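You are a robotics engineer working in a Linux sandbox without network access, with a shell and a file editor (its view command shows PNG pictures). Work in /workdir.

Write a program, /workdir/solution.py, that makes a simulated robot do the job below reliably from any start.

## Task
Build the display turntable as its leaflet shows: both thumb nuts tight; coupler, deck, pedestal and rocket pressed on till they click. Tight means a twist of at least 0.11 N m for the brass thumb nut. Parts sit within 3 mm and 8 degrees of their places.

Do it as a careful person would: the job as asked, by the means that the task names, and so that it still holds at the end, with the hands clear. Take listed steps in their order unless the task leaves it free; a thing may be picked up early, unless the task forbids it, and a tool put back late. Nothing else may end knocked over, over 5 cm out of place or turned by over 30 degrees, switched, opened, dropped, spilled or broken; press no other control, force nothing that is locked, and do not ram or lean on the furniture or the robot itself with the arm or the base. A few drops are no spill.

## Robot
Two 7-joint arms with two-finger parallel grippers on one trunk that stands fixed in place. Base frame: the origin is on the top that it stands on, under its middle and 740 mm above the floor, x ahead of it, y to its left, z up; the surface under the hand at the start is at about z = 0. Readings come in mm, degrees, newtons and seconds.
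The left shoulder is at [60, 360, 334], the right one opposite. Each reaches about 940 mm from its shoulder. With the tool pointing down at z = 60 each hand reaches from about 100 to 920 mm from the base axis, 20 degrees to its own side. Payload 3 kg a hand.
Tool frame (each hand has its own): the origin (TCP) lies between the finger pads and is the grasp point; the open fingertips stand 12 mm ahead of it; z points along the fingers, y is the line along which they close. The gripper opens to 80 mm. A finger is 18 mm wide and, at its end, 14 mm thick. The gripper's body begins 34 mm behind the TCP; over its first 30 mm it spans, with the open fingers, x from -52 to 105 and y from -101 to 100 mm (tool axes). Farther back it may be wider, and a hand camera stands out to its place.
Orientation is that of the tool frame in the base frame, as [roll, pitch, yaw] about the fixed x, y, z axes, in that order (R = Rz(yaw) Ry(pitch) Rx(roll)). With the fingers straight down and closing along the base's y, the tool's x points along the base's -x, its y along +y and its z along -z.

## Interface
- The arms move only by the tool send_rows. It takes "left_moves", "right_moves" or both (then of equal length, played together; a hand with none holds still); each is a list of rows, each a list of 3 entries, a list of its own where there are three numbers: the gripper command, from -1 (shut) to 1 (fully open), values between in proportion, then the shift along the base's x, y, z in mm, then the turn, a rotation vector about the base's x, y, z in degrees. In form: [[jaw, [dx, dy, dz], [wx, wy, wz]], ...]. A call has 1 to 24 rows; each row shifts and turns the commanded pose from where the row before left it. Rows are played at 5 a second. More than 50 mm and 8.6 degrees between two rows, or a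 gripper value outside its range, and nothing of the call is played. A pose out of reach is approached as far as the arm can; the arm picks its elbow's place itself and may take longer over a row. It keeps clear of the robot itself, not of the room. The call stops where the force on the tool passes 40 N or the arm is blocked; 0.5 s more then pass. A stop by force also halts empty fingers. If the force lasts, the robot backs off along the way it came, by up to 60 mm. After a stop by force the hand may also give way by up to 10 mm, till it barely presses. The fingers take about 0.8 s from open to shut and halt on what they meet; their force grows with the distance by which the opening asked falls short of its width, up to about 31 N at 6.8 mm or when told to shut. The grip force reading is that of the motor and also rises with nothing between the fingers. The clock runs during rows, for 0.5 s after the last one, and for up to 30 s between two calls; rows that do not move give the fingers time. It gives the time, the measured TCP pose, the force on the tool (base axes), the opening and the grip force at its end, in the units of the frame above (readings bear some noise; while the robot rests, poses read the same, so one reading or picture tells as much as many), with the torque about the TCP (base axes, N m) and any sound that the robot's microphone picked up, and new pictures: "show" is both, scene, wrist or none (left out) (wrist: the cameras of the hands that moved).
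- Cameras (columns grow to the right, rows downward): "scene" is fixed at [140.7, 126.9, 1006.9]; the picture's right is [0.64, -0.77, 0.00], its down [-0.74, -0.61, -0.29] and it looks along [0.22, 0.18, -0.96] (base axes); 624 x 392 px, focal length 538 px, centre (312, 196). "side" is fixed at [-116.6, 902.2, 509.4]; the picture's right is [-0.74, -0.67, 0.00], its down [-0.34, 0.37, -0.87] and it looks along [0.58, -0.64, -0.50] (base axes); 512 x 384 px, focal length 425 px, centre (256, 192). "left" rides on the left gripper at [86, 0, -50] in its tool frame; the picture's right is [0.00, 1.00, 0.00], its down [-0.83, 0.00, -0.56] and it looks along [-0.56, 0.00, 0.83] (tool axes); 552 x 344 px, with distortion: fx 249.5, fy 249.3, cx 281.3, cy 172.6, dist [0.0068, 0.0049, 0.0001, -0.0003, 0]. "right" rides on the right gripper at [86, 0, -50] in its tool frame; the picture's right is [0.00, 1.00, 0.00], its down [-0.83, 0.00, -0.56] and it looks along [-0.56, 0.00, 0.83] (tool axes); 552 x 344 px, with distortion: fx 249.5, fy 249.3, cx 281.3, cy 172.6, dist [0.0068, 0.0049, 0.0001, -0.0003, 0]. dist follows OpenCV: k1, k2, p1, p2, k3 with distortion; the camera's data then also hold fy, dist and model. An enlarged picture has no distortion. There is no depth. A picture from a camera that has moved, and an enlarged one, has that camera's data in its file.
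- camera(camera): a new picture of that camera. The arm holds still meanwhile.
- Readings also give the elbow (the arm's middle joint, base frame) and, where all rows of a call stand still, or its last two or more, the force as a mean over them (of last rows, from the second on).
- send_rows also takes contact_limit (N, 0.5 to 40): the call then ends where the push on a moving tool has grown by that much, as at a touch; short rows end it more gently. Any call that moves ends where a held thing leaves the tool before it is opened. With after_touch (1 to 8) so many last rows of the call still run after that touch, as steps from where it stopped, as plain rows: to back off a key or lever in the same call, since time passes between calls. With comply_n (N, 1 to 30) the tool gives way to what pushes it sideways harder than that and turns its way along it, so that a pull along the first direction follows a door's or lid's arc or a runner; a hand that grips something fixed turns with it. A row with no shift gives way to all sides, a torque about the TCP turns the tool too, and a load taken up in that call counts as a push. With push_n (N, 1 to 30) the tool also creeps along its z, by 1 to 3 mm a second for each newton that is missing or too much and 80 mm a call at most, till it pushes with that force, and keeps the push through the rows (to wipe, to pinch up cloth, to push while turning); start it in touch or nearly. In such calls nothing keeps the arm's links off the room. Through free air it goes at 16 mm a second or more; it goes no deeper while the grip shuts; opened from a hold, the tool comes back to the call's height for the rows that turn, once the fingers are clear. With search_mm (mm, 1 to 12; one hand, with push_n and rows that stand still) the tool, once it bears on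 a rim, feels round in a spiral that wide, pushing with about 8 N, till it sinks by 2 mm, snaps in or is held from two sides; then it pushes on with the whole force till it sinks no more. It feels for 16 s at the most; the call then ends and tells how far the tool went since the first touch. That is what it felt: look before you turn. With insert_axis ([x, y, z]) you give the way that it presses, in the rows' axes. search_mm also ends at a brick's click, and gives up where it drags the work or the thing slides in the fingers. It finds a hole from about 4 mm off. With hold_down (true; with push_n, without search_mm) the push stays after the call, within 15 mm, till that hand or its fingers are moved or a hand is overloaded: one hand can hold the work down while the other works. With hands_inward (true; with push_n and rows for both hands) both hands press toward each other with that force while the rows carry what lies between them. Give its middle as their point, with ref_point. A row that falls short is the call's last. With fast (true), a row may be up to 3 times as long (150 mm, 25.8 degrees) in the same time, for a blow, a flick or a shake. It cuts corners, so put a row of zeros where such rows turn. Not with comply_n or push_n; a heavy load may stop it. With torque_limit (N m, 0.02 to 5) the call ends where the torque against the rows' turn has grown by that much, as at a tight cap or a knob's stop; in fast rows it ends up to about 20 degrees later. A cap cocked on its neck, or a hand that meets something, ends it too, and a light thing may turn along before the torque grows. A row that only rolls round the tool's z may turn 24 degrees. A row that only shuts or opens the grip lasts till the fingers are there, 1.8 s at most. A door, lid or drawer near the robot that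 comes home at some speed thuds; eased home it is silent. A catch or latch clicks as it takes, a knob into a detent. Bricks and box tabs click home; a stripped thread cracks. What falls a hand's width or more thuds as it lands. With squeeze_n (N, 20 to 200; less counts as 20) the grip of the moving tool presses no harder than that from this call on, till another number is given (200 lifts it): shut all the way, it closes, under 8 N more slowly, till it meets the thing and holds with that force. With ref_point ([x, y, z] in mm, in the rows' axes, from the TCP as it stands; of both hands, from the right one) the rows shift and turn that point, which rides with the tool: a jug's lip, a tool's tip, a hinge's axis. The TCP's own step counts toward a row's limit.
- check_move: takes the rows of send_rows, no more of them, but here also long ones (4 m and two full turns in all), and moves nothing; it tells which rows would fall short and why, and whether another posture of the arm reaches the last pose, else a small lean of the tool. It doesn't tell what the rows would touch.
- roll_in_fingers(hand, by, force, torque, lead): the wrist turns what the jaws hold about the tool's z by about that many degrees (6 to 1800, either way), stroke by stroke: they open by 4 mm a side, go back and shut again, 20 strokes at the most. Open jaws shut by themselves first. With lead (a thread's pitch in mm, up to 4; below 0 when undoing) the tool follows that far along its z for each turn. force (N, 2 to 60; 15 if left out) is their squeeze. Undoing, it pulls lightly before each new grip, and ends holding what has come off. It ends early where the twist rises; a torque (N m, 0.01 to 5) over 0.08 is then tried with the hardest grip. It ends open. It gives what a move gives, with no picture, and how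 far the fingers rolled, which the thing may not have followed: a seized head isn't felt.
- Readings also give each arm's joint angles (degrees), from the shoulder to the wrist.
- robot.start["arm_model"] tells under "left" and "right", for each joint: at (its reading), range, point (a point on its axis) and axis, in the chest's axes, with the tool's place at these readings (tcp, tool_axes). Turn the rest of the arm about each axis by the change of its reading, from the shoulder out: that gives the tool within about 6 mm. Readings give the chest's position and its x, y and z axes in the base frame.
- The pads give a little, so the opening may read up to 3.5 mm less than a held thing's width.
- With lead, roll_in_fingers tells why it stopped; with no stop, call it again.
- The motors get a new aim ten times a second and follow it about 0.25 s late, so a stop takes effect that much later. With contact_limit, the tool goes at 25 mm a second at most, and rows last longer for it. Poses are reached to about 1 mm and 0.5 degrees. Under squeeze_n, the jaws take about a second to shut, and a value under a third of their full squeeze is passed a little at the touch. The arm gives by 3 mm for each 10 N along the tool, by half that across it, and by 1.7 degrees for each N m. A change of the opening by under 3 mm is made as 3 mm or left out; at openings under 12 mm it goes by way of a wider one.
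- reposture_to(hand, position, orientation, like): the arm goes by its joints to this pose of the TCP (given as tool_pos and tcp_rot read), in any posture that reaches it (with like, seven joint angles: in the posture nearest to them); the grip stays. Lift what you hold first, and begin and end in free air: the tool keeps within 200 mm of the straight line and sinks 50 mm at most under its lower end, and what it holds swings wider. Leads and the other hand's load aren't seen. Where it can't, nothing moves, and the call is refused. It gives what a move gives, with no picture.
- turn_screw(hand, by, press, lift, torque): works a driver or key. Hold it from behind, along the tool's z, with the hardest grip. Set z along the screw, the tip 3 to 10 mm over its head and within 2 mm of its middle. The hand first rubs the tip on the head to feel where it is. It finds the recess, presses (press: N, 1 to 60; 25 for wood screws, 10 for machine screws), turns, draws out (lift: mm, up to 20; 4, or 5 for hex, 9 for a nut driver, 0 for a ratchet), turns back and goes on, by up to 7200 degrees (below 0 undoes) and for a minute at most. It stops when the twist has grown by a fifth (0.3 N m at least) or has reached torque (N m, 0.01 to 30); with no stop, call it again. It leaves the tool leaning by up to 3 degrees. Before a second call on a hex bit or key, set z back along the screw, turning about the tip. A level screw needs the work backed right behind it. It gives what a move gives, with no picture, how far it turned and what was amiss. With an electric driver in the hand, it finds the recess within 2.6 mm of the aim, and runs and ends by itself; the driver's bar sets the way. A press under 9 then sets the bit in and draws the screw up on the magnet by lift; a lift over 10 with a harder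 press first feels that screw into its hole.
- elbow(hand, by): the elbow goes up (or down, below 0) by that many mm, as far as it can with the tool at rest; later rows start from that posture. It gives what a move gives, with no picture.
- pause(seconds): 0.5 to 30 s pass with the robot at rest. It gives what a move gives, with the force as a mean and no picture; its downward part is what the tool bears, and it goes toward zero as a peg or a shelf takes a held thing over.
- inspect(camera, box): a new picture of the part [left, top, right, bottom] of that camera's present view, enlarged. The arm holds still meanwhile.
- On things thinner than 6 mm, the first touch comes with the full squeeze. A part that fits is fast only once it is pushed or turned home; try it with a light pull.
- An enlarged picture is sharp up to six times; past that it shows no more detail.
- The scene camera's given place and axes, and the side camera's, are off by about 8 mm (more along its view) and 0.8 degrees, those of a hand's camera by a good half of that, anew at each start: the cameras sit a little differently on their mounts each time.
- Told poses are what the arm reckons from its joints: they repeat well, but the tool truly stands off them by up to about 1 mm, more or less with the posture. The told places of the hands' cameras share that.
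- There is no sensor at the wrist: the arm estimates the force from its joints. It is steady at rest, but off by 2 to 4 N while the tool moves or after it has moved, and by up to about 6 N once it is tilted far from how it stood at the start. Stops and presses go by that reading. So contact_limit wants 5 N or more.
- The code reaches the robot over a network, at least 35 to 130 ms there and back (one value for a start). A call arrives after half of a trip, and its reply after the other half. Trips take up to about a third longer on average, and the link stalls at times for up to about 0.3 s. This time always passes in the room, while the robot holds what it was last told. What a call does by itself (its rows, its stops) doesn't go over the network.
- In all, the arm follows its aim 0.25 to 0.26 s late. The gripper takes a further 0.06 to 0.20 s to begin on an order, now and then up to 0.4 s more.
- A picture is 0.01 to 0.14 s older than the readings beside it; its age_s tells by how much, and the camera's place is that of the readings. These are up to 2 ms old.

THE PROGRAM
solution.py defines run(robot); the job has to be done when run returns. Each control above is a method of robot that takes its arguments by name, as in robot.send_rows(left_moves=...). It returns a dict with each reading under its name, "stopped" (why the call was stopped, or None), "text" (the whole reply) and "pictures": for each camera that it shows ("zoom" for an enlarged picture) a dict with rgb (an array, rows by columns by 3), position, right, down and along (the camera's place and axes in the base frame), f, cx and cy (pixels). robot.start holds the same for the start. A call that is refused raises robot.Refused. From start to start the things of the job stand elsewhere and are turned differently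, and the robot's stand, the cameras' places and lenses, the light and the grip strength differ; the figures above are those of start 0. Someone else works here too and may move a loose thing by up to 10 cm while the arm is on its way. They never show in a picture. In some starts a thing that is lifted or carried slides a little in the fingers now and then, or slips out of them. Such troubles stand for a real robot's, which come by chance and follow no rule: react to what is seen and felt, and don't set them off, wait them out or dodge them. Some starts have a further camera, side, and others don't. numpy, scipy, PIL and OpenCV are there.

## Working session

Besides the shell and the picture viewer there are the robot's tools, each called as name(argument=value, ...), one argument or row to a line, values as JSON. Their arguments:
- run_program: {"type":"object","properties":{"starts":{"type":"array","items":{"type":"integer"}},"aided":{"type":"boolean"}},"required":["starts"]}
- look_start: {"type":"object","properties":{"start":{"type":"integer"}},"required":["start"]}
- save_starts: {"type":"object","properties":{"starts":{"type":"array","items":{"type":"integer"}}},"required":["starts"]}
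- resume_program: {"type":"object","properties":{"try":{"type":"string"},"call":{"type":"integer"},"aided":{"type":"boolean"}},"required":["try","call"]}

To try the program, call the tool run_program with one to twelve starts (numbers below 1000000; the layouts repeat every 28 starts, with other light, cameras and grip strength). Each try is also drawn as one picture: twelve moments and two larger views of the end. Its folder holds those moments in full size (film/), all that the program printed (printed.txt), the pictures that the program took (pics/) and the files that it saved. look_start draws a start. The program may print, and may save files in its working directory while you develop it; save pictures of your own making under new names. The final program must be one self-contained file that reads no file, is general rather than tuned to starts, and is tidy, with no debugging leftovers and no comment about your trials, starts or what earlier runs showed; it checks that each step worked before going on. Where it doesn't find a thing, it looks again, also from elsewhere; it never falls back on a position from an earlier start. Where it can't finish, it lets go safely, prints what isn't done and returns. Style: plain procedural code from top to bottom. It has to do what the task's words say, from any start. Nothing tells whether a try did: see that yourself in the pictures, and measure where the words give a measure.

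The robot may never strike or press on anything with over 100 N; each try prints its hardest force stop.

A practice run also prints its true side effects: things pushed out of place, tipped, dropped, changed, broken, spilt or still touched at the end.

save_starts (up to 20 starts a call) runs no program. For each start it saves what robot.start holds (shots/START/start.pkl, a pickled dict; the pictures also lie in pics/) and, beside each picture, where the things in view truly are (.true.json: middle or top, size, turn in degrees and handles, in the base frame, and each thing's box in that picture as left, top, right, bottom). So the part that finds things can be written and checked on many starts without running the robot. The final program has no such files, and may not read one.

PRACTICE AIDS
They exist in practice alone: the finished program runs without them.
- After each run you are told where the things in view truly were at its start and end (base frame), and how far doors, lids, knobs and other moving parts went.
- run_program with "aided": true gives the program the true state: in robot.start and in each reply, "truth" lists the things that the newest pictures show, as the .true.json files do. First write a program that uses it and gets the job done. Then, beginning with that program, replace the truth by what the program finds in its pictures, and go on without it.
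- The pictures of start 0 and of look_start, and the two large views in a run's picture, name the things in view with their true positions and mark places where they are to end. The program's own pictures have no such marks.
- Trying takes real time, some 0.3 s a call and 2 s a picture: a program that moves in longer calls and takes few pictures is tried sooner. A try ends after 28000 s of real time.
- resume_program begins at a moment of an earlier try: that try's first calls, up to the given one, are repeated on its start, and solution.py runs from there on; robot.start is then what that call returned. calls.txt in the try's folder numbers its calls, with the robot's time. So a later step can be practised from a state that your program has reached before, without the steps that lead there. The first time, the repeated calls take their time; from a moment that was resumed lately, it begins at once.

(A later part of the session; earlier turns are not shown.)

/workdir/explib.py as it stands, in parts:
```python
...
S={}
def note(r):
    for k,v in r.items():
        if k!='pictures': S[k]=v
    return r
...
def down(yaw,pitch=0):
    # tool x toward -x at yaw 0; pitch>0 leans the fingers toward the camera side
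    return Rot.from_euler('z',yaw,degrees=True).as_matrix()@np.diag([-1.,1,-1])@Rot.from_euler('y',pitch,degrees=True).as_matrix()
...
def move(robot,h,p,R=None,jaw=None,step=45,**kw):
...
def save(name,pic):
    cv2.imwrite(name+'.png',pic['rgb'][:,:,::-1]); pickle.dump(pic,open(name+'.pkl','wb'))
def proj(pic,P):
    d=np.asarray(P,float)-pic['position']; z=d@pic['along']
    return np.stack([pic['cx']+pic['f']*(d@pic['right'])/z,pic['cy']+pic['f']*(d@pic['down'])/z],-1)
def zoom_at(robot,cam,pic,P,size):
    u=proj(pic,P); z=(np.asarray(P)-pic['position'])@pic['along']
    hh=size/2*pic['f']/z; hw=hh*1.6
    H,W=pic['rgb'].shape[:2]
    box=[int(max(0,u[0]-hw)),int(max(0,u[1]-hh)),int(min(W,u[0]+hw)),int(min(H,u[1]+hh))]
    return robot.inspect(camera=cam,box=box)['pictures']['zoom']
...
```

run_program(
  starts=[0],
  aided=true,
)

```text
start 0: the program ran to its end; ended at 21 s after 31 calls; force stops 0; side effects: none; picture: runs/005_start0/film.png
truly, at the start (base frame, mm): square turntable plinth middle [332.0, 261.0, 28.0], turned -92.0 degrees; teal gear motor middle [295.0, 414.0, 18.0], turned -90.0 degrees; nylon spacer middle [469.0, 551.0, 10.0], turned 31.0 degrees; nylon spacer middle [475.0, 484.0, 10.0], turned -8.0 degrees; roller post middle [450.0, 336.0, 21.0], turned 97.0 degrees; roller post middle [493.0, 404.0, 21.0], turned -63.0 degrees; roller post middle [517.0, 515.0, 21.0], turned 80.0 degrees; roller post middle [462.0, 281.0, 21.0], turned -166.0 degrees; brass thumb nut middle [448.0, 423.0, 7.0], turned -144.0 degrees; brass thumb nut middle [338.0, 487.0, 7.0], turned 136.0 degrees; cross coupler middle [150.0, 502.0, 13.0], turned 68.0 degrees; round card deck middle [353.0, 38.0, 10.0], turned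 -80.0 degrees; round pedestal middle [473.0, 229.0, 21.0], turned -166.0 degrees; model rocket middle [523.0, -1.0, 13.0], turned 60.0 degrees; turntable leaflet middle [634.0, 270.0, 133.0], turned -90.0 degrees; pin rack middle [390.0, 475.0, 7.0], turned -90.0 degrees
truly, at the end (base frame, mm): square turntable plinth middle [332.0, 261.0, 28.0], turned -92.0 degrees; teal gear motor middle [295.0, 414.0, 18.0], turned -90.0 degrees; nylon spacer middle [469.0, 551.0, 10.0], turned 31.0 degrees; nylon spacer middle [475.0, 484.0, 10.0], turned -8.0 degrees; roller post middle [450.0, 336.0, 21.0], turned 97.0 degrees; roller post middle [493.0, 404.0, 21.0], turned -63.0 degrees; roller post middle [517.0, 515.0, 21.0], turned 80.0 degrees; roller post middle [462.0, 281.0, 21.0], turned -166.0 degrees; brass thumb nut middle [448.0, 423.0, 7.0], turned -144.0 degrees; brass thumb nut middle [338.0, 487.0, 7.0], turned 136.0 degrees; cross coupler middle [150.0, 502.0, 13.0], turned 68.0 degrees; round card deck middle [353.0, 38.0, 10.0], turned -80.0 degrees; round pedestal middle [473.0, 229.0, 21.0], turned -166.0 degrees; model rocket middle [523.0, -1.0, 13.0], turned 60.0 degrees; pin rack middle [390.0, 475.0, 7.0], turned -90.0 degrees; turntable leaflet middle [634.0, 270.0, 133.0], turned -90.0 degrees
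[{'name': 'square turntable plinth', 'centre': [332.0, 261.0, 28.0], 'size': [180.0, 180.0, 56.0], 'yaw': -92.0, 'tilt': 0, 'foot_top_z': [0.0, 57.0]}, {'name': 'teal gear motor', 'centre': [295.0, 414.0, 18.0], 'size': [72.0, 74.0, 36.0], 'yaw': -90.0, 'tilt': 0, 'foot_top_z': [0.0, 36.0]}]
[289.36069875 261.         175.66182149] [291.0, 260.4, 175.6] [-179.9, 0.0, 179.8] [-33.5, -98.8, 78.6, 173.9, 79.7, 100.0, -27.7]
[365.40419267 261.         178.13636138] [291.0, 260.4, 175.5] [179.7, -0.4, 179.8] [-33.8, -98.7, 78.7, 173.6, 79.3, 100.1, -27.7]
[332.         303.63930125 175.66182149] [331.9, 304.3, 175.5] [-179.6, -0.1, 90.1] [-43.9, -69.1, 71.7, 170.6, 68.3, 72.6, -124.3]
[332.         218.36069875 175.66182149] [331.7, 218.4, 175.1] [179.9, 0.1, -89.6] [-36.4, -73.7, 76.6, 165.2, 72.9, 77.7, 68.8]
[332.         359.09058525 144.46275678] [331.5, 268.2, 164.2] [168.6, 6.7, -28.2] [-51.2, -61.2, 73.9, 163.6, 65.8, 80.0, 118.6]
```

```bash
cd /workdir; cat > mont.py <<'E'
import cv2,sys,numpy as np,glob
def mont(files,out,cols=3,flip=False,scale=1,label=True):
    ims=[]
    for f in files:
        im=cv2.imread(f) if isinstance(f,str) else f
        if flip: im=im[::-1,::-1].copy()
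        if scale!=1: im=cv2.resize(im,None,fx=scale,fy=scale,interpolation=cv2.INTER_CUBIC if scale>1 else cv2.INTER_AREA)
        if label and isinstance(f,str): cv2.putText(im,f.split('/')[-1][:-4],(3,14),0,0.45,(0,0,255),1)
        ims.append(im)
    H=max(i.shape[0] for i in ims); W=max(i.shape[1] for i in ims)
    rows=(len(ims)+cols-1)//cols
    M=np.zeros((rows*H,cols*W,3),np.uint8)
    for k,im in enumerate(ims): M[k//cols*H:k//cols*H+im.shape[0],k%cols*W:k%cols*W+im.shape[1]]=im
    cv2.imwrite(out,M)
if __name__=='__main__':
    a=sys.argv[1:]; flip='-f' in a; a=[x for x in a if x!='-f']
    sc=1
    if '-s' in a: i=a.index('-s'); sc=float(a[i+1]); a=a[:i]+a[i+2:]
    mont(a[2:],a[0],int(a[1]),flip,sc)
E
python3 mont.py v/a.png 3 -f runs/005_start0/panel*.png; python3 mont.py v/b.png 3 runs/005_start0/pl[0-9].png runs/005_start0/plz*.png; cat runs/005_start0/calls.txt | tail -20
```

```text
12 5.4 s inspect
13 5.5 s inspect
14 5.5 s inspect
15 5.6 s inspect
16 6.5 s send_rows
17 8.9 s send_rows
18 9.0 s camera
19 9.0 s inspect
20 9.8 s send_rows
21 9.8 s camera
22 9.9 s inspect
23 12.7 s send_rows
24 12.7 s camera
25 12.8 s inspect
26 17.7 s send_rows
27 17.8 s camera
28 17.8 s inspect
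29 20.5 s send_rows
30 20.6 s camera
31 20.6 s inspect
```

View /workdir/v/a.png

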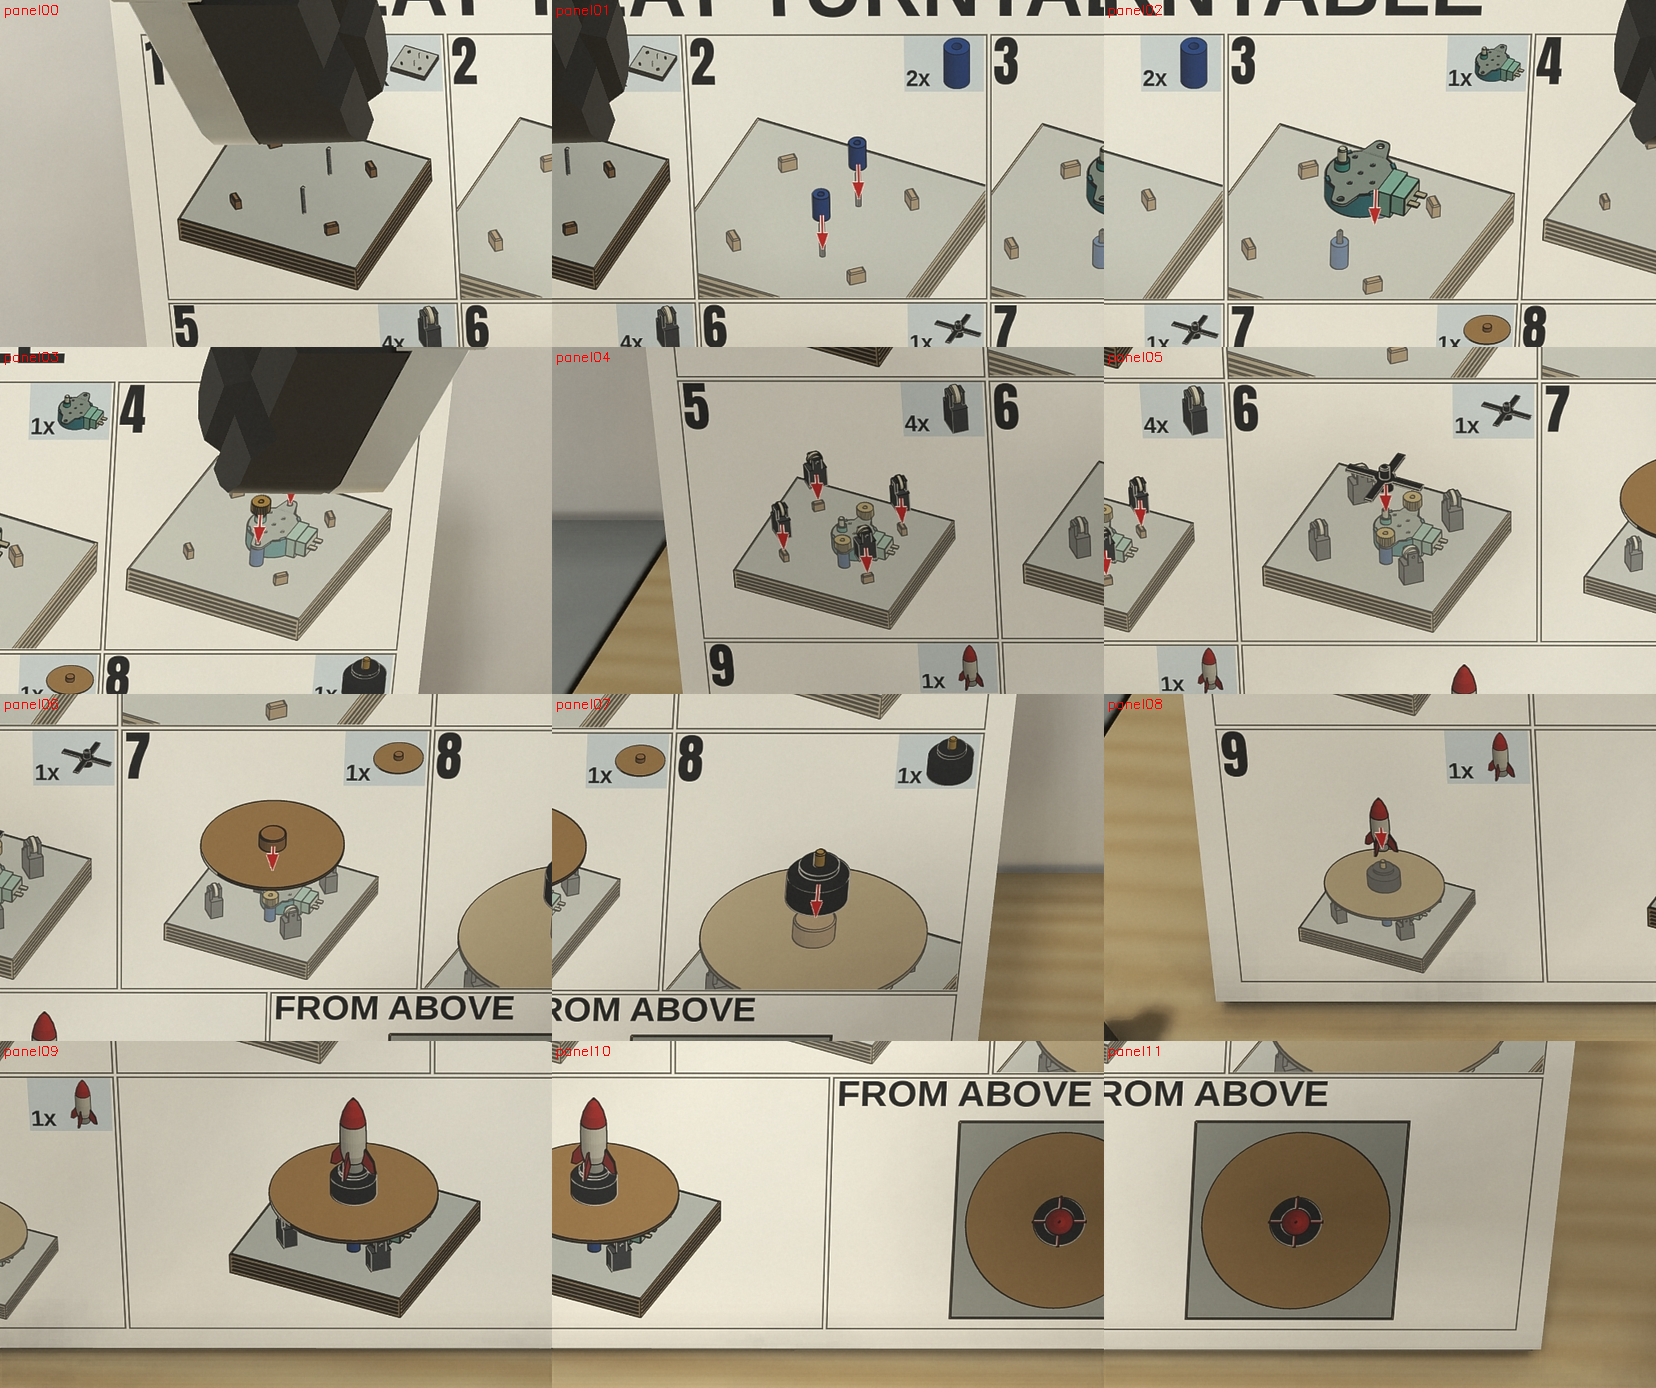

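View /workdir/v/b.png

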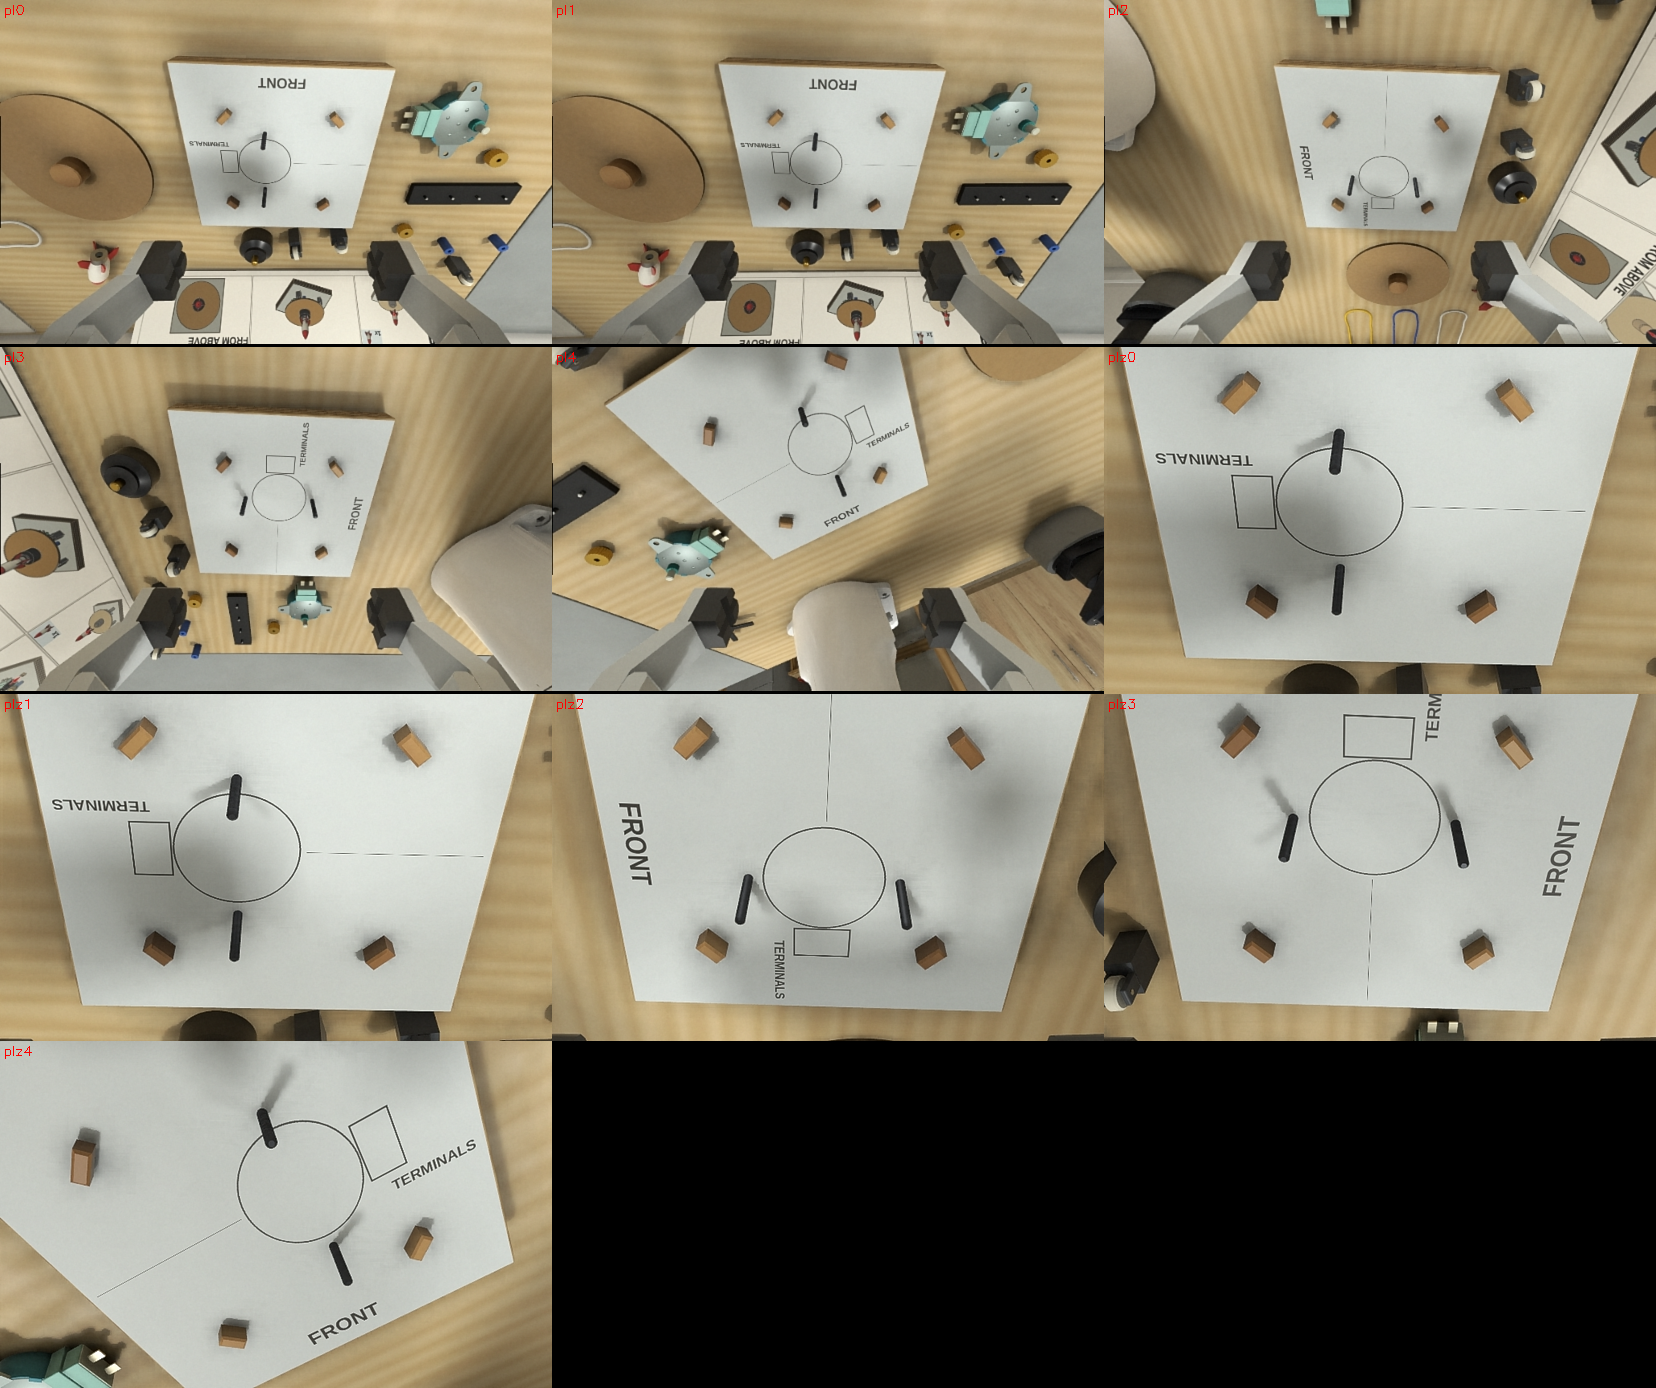

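```bash
cd /workdir; cat explib.py > solution.py; cat >> solution.py <<'E'
def run(robot):
    note(robot.start)
    T=robot.start['truth']
    r=move(robot,'right',[450,-300,350])
    sz={'teal gear motor':75,'nylon spacer':35,'roller post':55,'brass thumb nut':30,'cross coupler':75,'round card deck':60,'round pedestal':60,'model rocket':90,'pin rack':80}
    views=[([400,430,170],down(0,0)),([400,430,200],down(90,0)),([380,520,170],down(120,-20)),([420,400,200],down(-60,0)),([480,100,170],down(-30,0)),([480,100,170],down(60,0))]
    for i,(q,R) in enumerate(views):
        r=move(robot,'left',q,R); print(q,S['left_tool_pos'],S['left_tcp_rot'],S['left_joint angles'])
        p=robot.camera(camera='left')['pictures']['left']; save('v%d'%i,p)
        for k,t in enumerate(T):
            if t['name'] in sz:
                u=proj(p,t['centre']); z=(np.array(t['centre'])-p['position'])@p['along']
                if z>50 and 25<u[0]<527 and 25<u[1]<270 and z<300:
                    save('%s%d_%d'%(t['name'].split()[-1],k,i),zoom_at(robot,'left',p,t['centre'],sz[t['name']]))
E
```

```text
(no output)
```

run_program(
  starts=[0],
  aided=true,
)

```text
start 0: the program ran to its end; ended at 21 s after 44 calls; force stops 0; side effects: none; picture: runs/006_start0/film.png
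truly, at the start (base frame, mm): square turntable plinth middle [332.0, 261.0, 28.0], turned -92.0 degrees; teal gear motor middle [295.0, 414.0, 18.0], turned -90.0 degrees; nylon spacer middle [469.0, 551.0, 10.0], turned 31.0 degrees; nylon spacer middle [475.0, 484.0, 10.0], turned -8.0 degrees; roller post middle [450.0, 336.0, 21.0], turned 97.0 degrees; roller post middle [493.0, 404.0, 21.0], turned -63.0 degrees; roller post middle [517.0, 515.0, 21.0], turned 80.0 degrees; roller post middle [462.0, 281.0, 21.0], turned -166.0 degrees; brass thumb nut middle [448.0, 423.0, 7.0], turned -144.0 degrees; brass thumb nut middle [338.0, 487.0, 7.0], turned 136.0 degrees; cross coupler middle [150.0, 502.0, 13.0], turned 68.0 degrees; round card deck middle [353.0, 38.0, 10.0], turned -80.0 degrees; round pedestal middle [473.0, 229.0, 21.0], turned -166.0 degrees; model rocket middle [523.0, -1.0, 13.0], turned 60.0 degrees; turntable leaflet middle [634.0, 270.0, 133.0], turned -90.0 degrees; pin rack middle [390.0, 475.0, 7.0], turned -90.0 degrees
truly, at the end (base frame, mm): square turntable plinth middle [332.0, 261.0, 28.0], turned -92.0 degrees; teal gear motor middle [295.0, 414.0, 18.0], turned -90.0 degrees; nylon spacer middle [469.0, 551.0, 10.0], turned 31.0 degrees; nylon spacer middle [475.0, 484.0, 10.0], turned -8.0 degrees; roller post middle [450.0, 336.0, 21.0], turned 97.0 degrees; roller post middle [493.0, 404.0, 21.0], turned -63.0 degrees; roller post middle [517.0, 515.0, 21.0], turned 80.0 degrees; roller post middle [462.0, 281.0, 21.0], turned -166.0 degrees; brass thumb nut middle [448.0, 423.0, 7.0], turned -144.0 degrees; brass thumb nut middle [338.0, 487.0, 7.0], turned 136.0 degrees; cross coupler middle [150.0, 502.0,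 13.0], turned 68.0 degrees; round card deck middle [353.0, 38.0, 10.0], turned -80.0 degrees; round pedestal middle [473.0, 229.0, 21.0], turned -166.0 degrees; model rocket middle [523.0, -1.0, 13.0], turned 60.0 degrees; turntable leaflet middle [634.0, 270.0, 133.0], turned -90.0 degrees; white patch lead middle [461.0, -122.0, 3.0]
[400, 430, 170] [399.9, 429.8, 169.7] [180.0, -0.1, -180.0] [-19.1, -17.0, 8.6, 165.1, 4.7, 31.9, -14.9]
[400, 430, 200] [399.5, 430.0, 200.9] [-180.0, 0.2, -89.8] [-33.9, -24.4, 25.3, 163.7, 15.7, 39.6, 67.4]
[380, 520, 170] [380.4, 519.7, 170.2] [-180.0, 20.0, -60.1] [-62.0, -17.5, 44.4, 161.1, -12.9, 36.0, 111.2]
[420, 400, 200] [419.7, 400.7, 201.0] [-179.9, 0.0, 119.7] [-0.1, -19.5, -7.0, 161.3, -3.7, 38.3, -64.1]
[480, 100, 170] [480.2, 99.7, 169.7] [179.7, -0.2, 150.3] [14.7, 6.3, 16.9, 138.1, -3.5, 36.2, 4.7]
[480, 100, 170] [480.0, 99.7, 169.6] [-180.0, 0.4, -120.0] [20.7, 6.0, 11.1, 138.3, -2.7, 35.8, 93.9]
```

```bash
cd /workdir/runs/006_start0; ls *.png | tr '\n' ' '; python3 ../../mont.py ../../v/a.png 3 -f motor*.png coupler*.png rocket*.png pedestal*.png deck*.png; python3 ../../mont.py ../../v/b.png 4 -f -s 0.75 nut*.png spacer*.png post*.png rack*.png
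```

```text
coupler10_1.png coupler10_2.png film.png motor1_1.png nut8_0.png nut8_1.png nut8_3.png nut9_0.png nut9_1.png nut9_2.png pedestal12_0.png pedestal12_4.png pedestal12_5.png post4_0.png post4_3.png post5_0.png post5_1.png post5_3.png post6_0.png post6_1.png post6_3.png post7_0.png post7_5.png rack15_0.png rack15_1.png rocket13_4.png rocket13_5.png spacer2_0.png spacer2_2.png spacer3_0.png spacer3_1.png spacer3_3.png v0.png v1.png v2.png v3.png v4.png v5.png [ WARN:0@0.044] global loadsave.cpp:275 findDecoder imread_('deck*.png'): can't open/read file: check file path/integrity
Traceback (most recent call last):
  File "/workdir/runs/006_start0/../../mont.py", line 19, in <module>
    mont(a[2:],a[0],int(a[1]),flip,sc)
    ~~~~^^^^^^^^^^^^^^^^^^^^^^^^^^^^^^
  File "/workdir/runs/006_start0/../../mont.py", line 6, in mont
    if flip: im=im[::-1,::-1].copy()
                ~~^^^^^^^^^^^
TypeError: 'NoneType' object is not subscriptable
```

View /workdir/v/a.png

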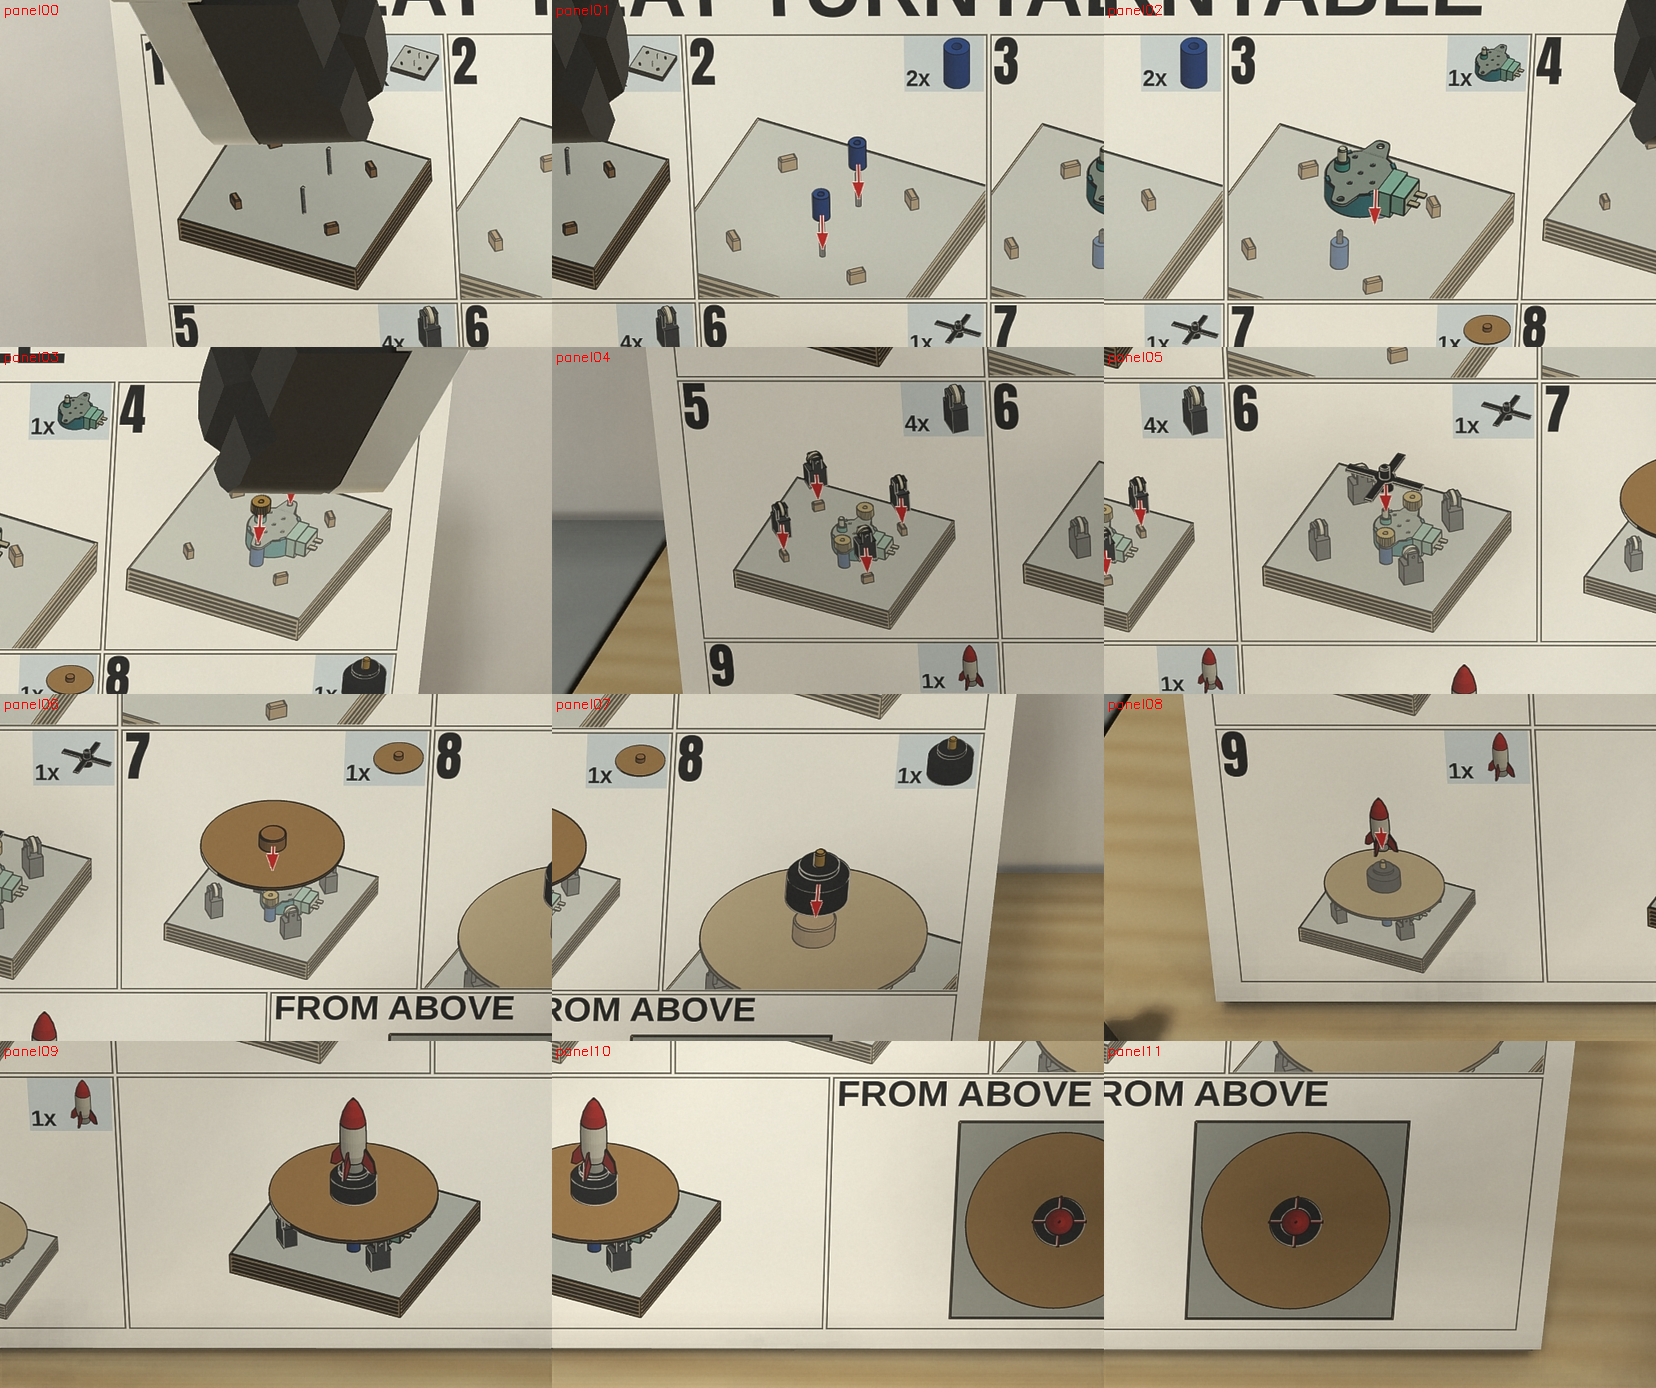

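View /workdir/v/b.png

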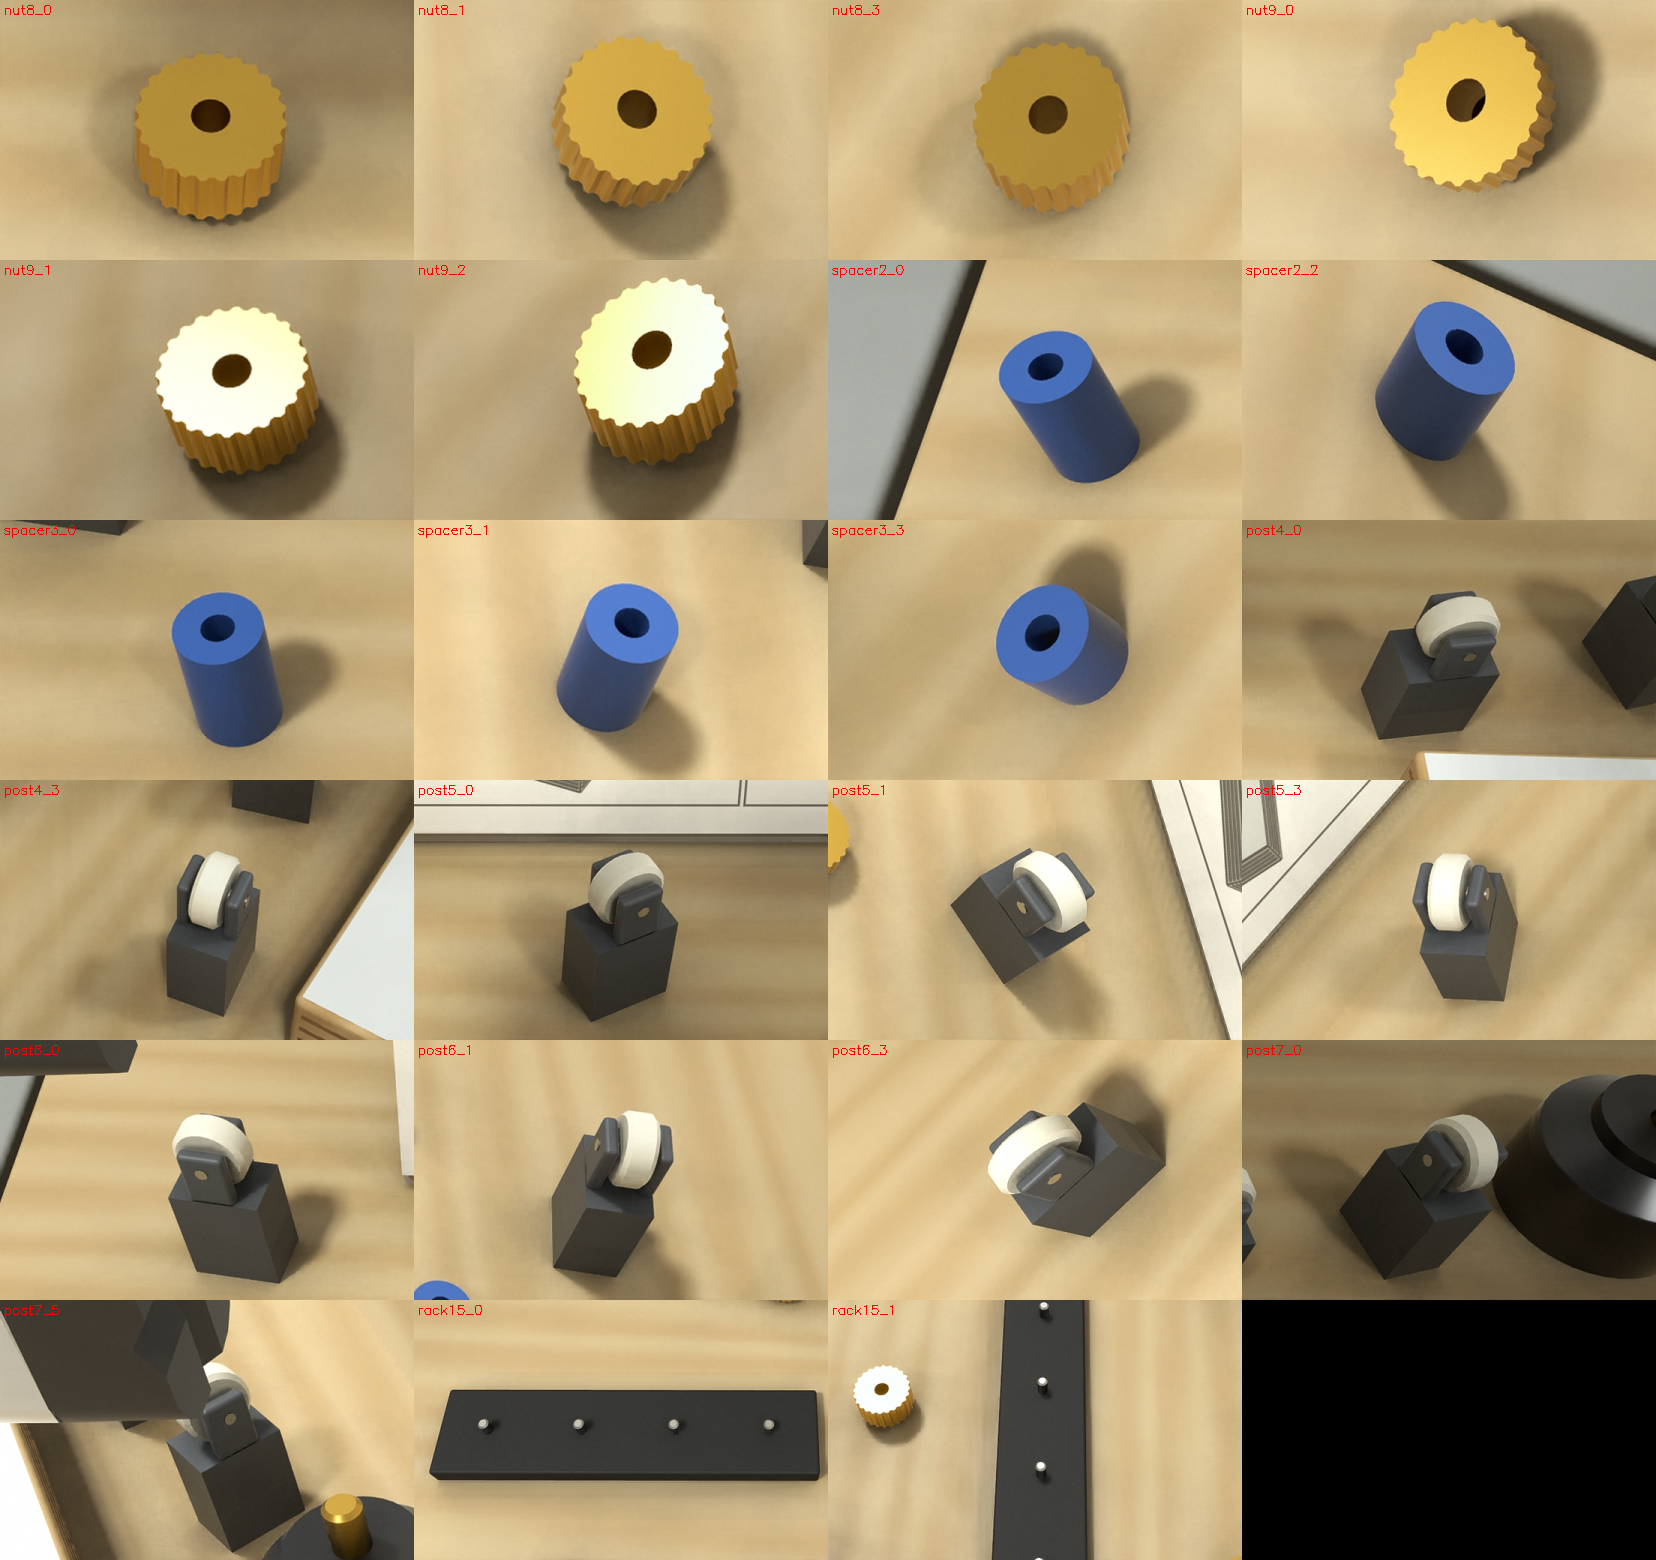

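```bash
cd /workdir/runs/006_start0; python3 ../../mont.py ../../v/a.png 3 -f motor*.png coupler*.png rocket*.png pedestal*.png v2.png
```

```text
(no output)
```

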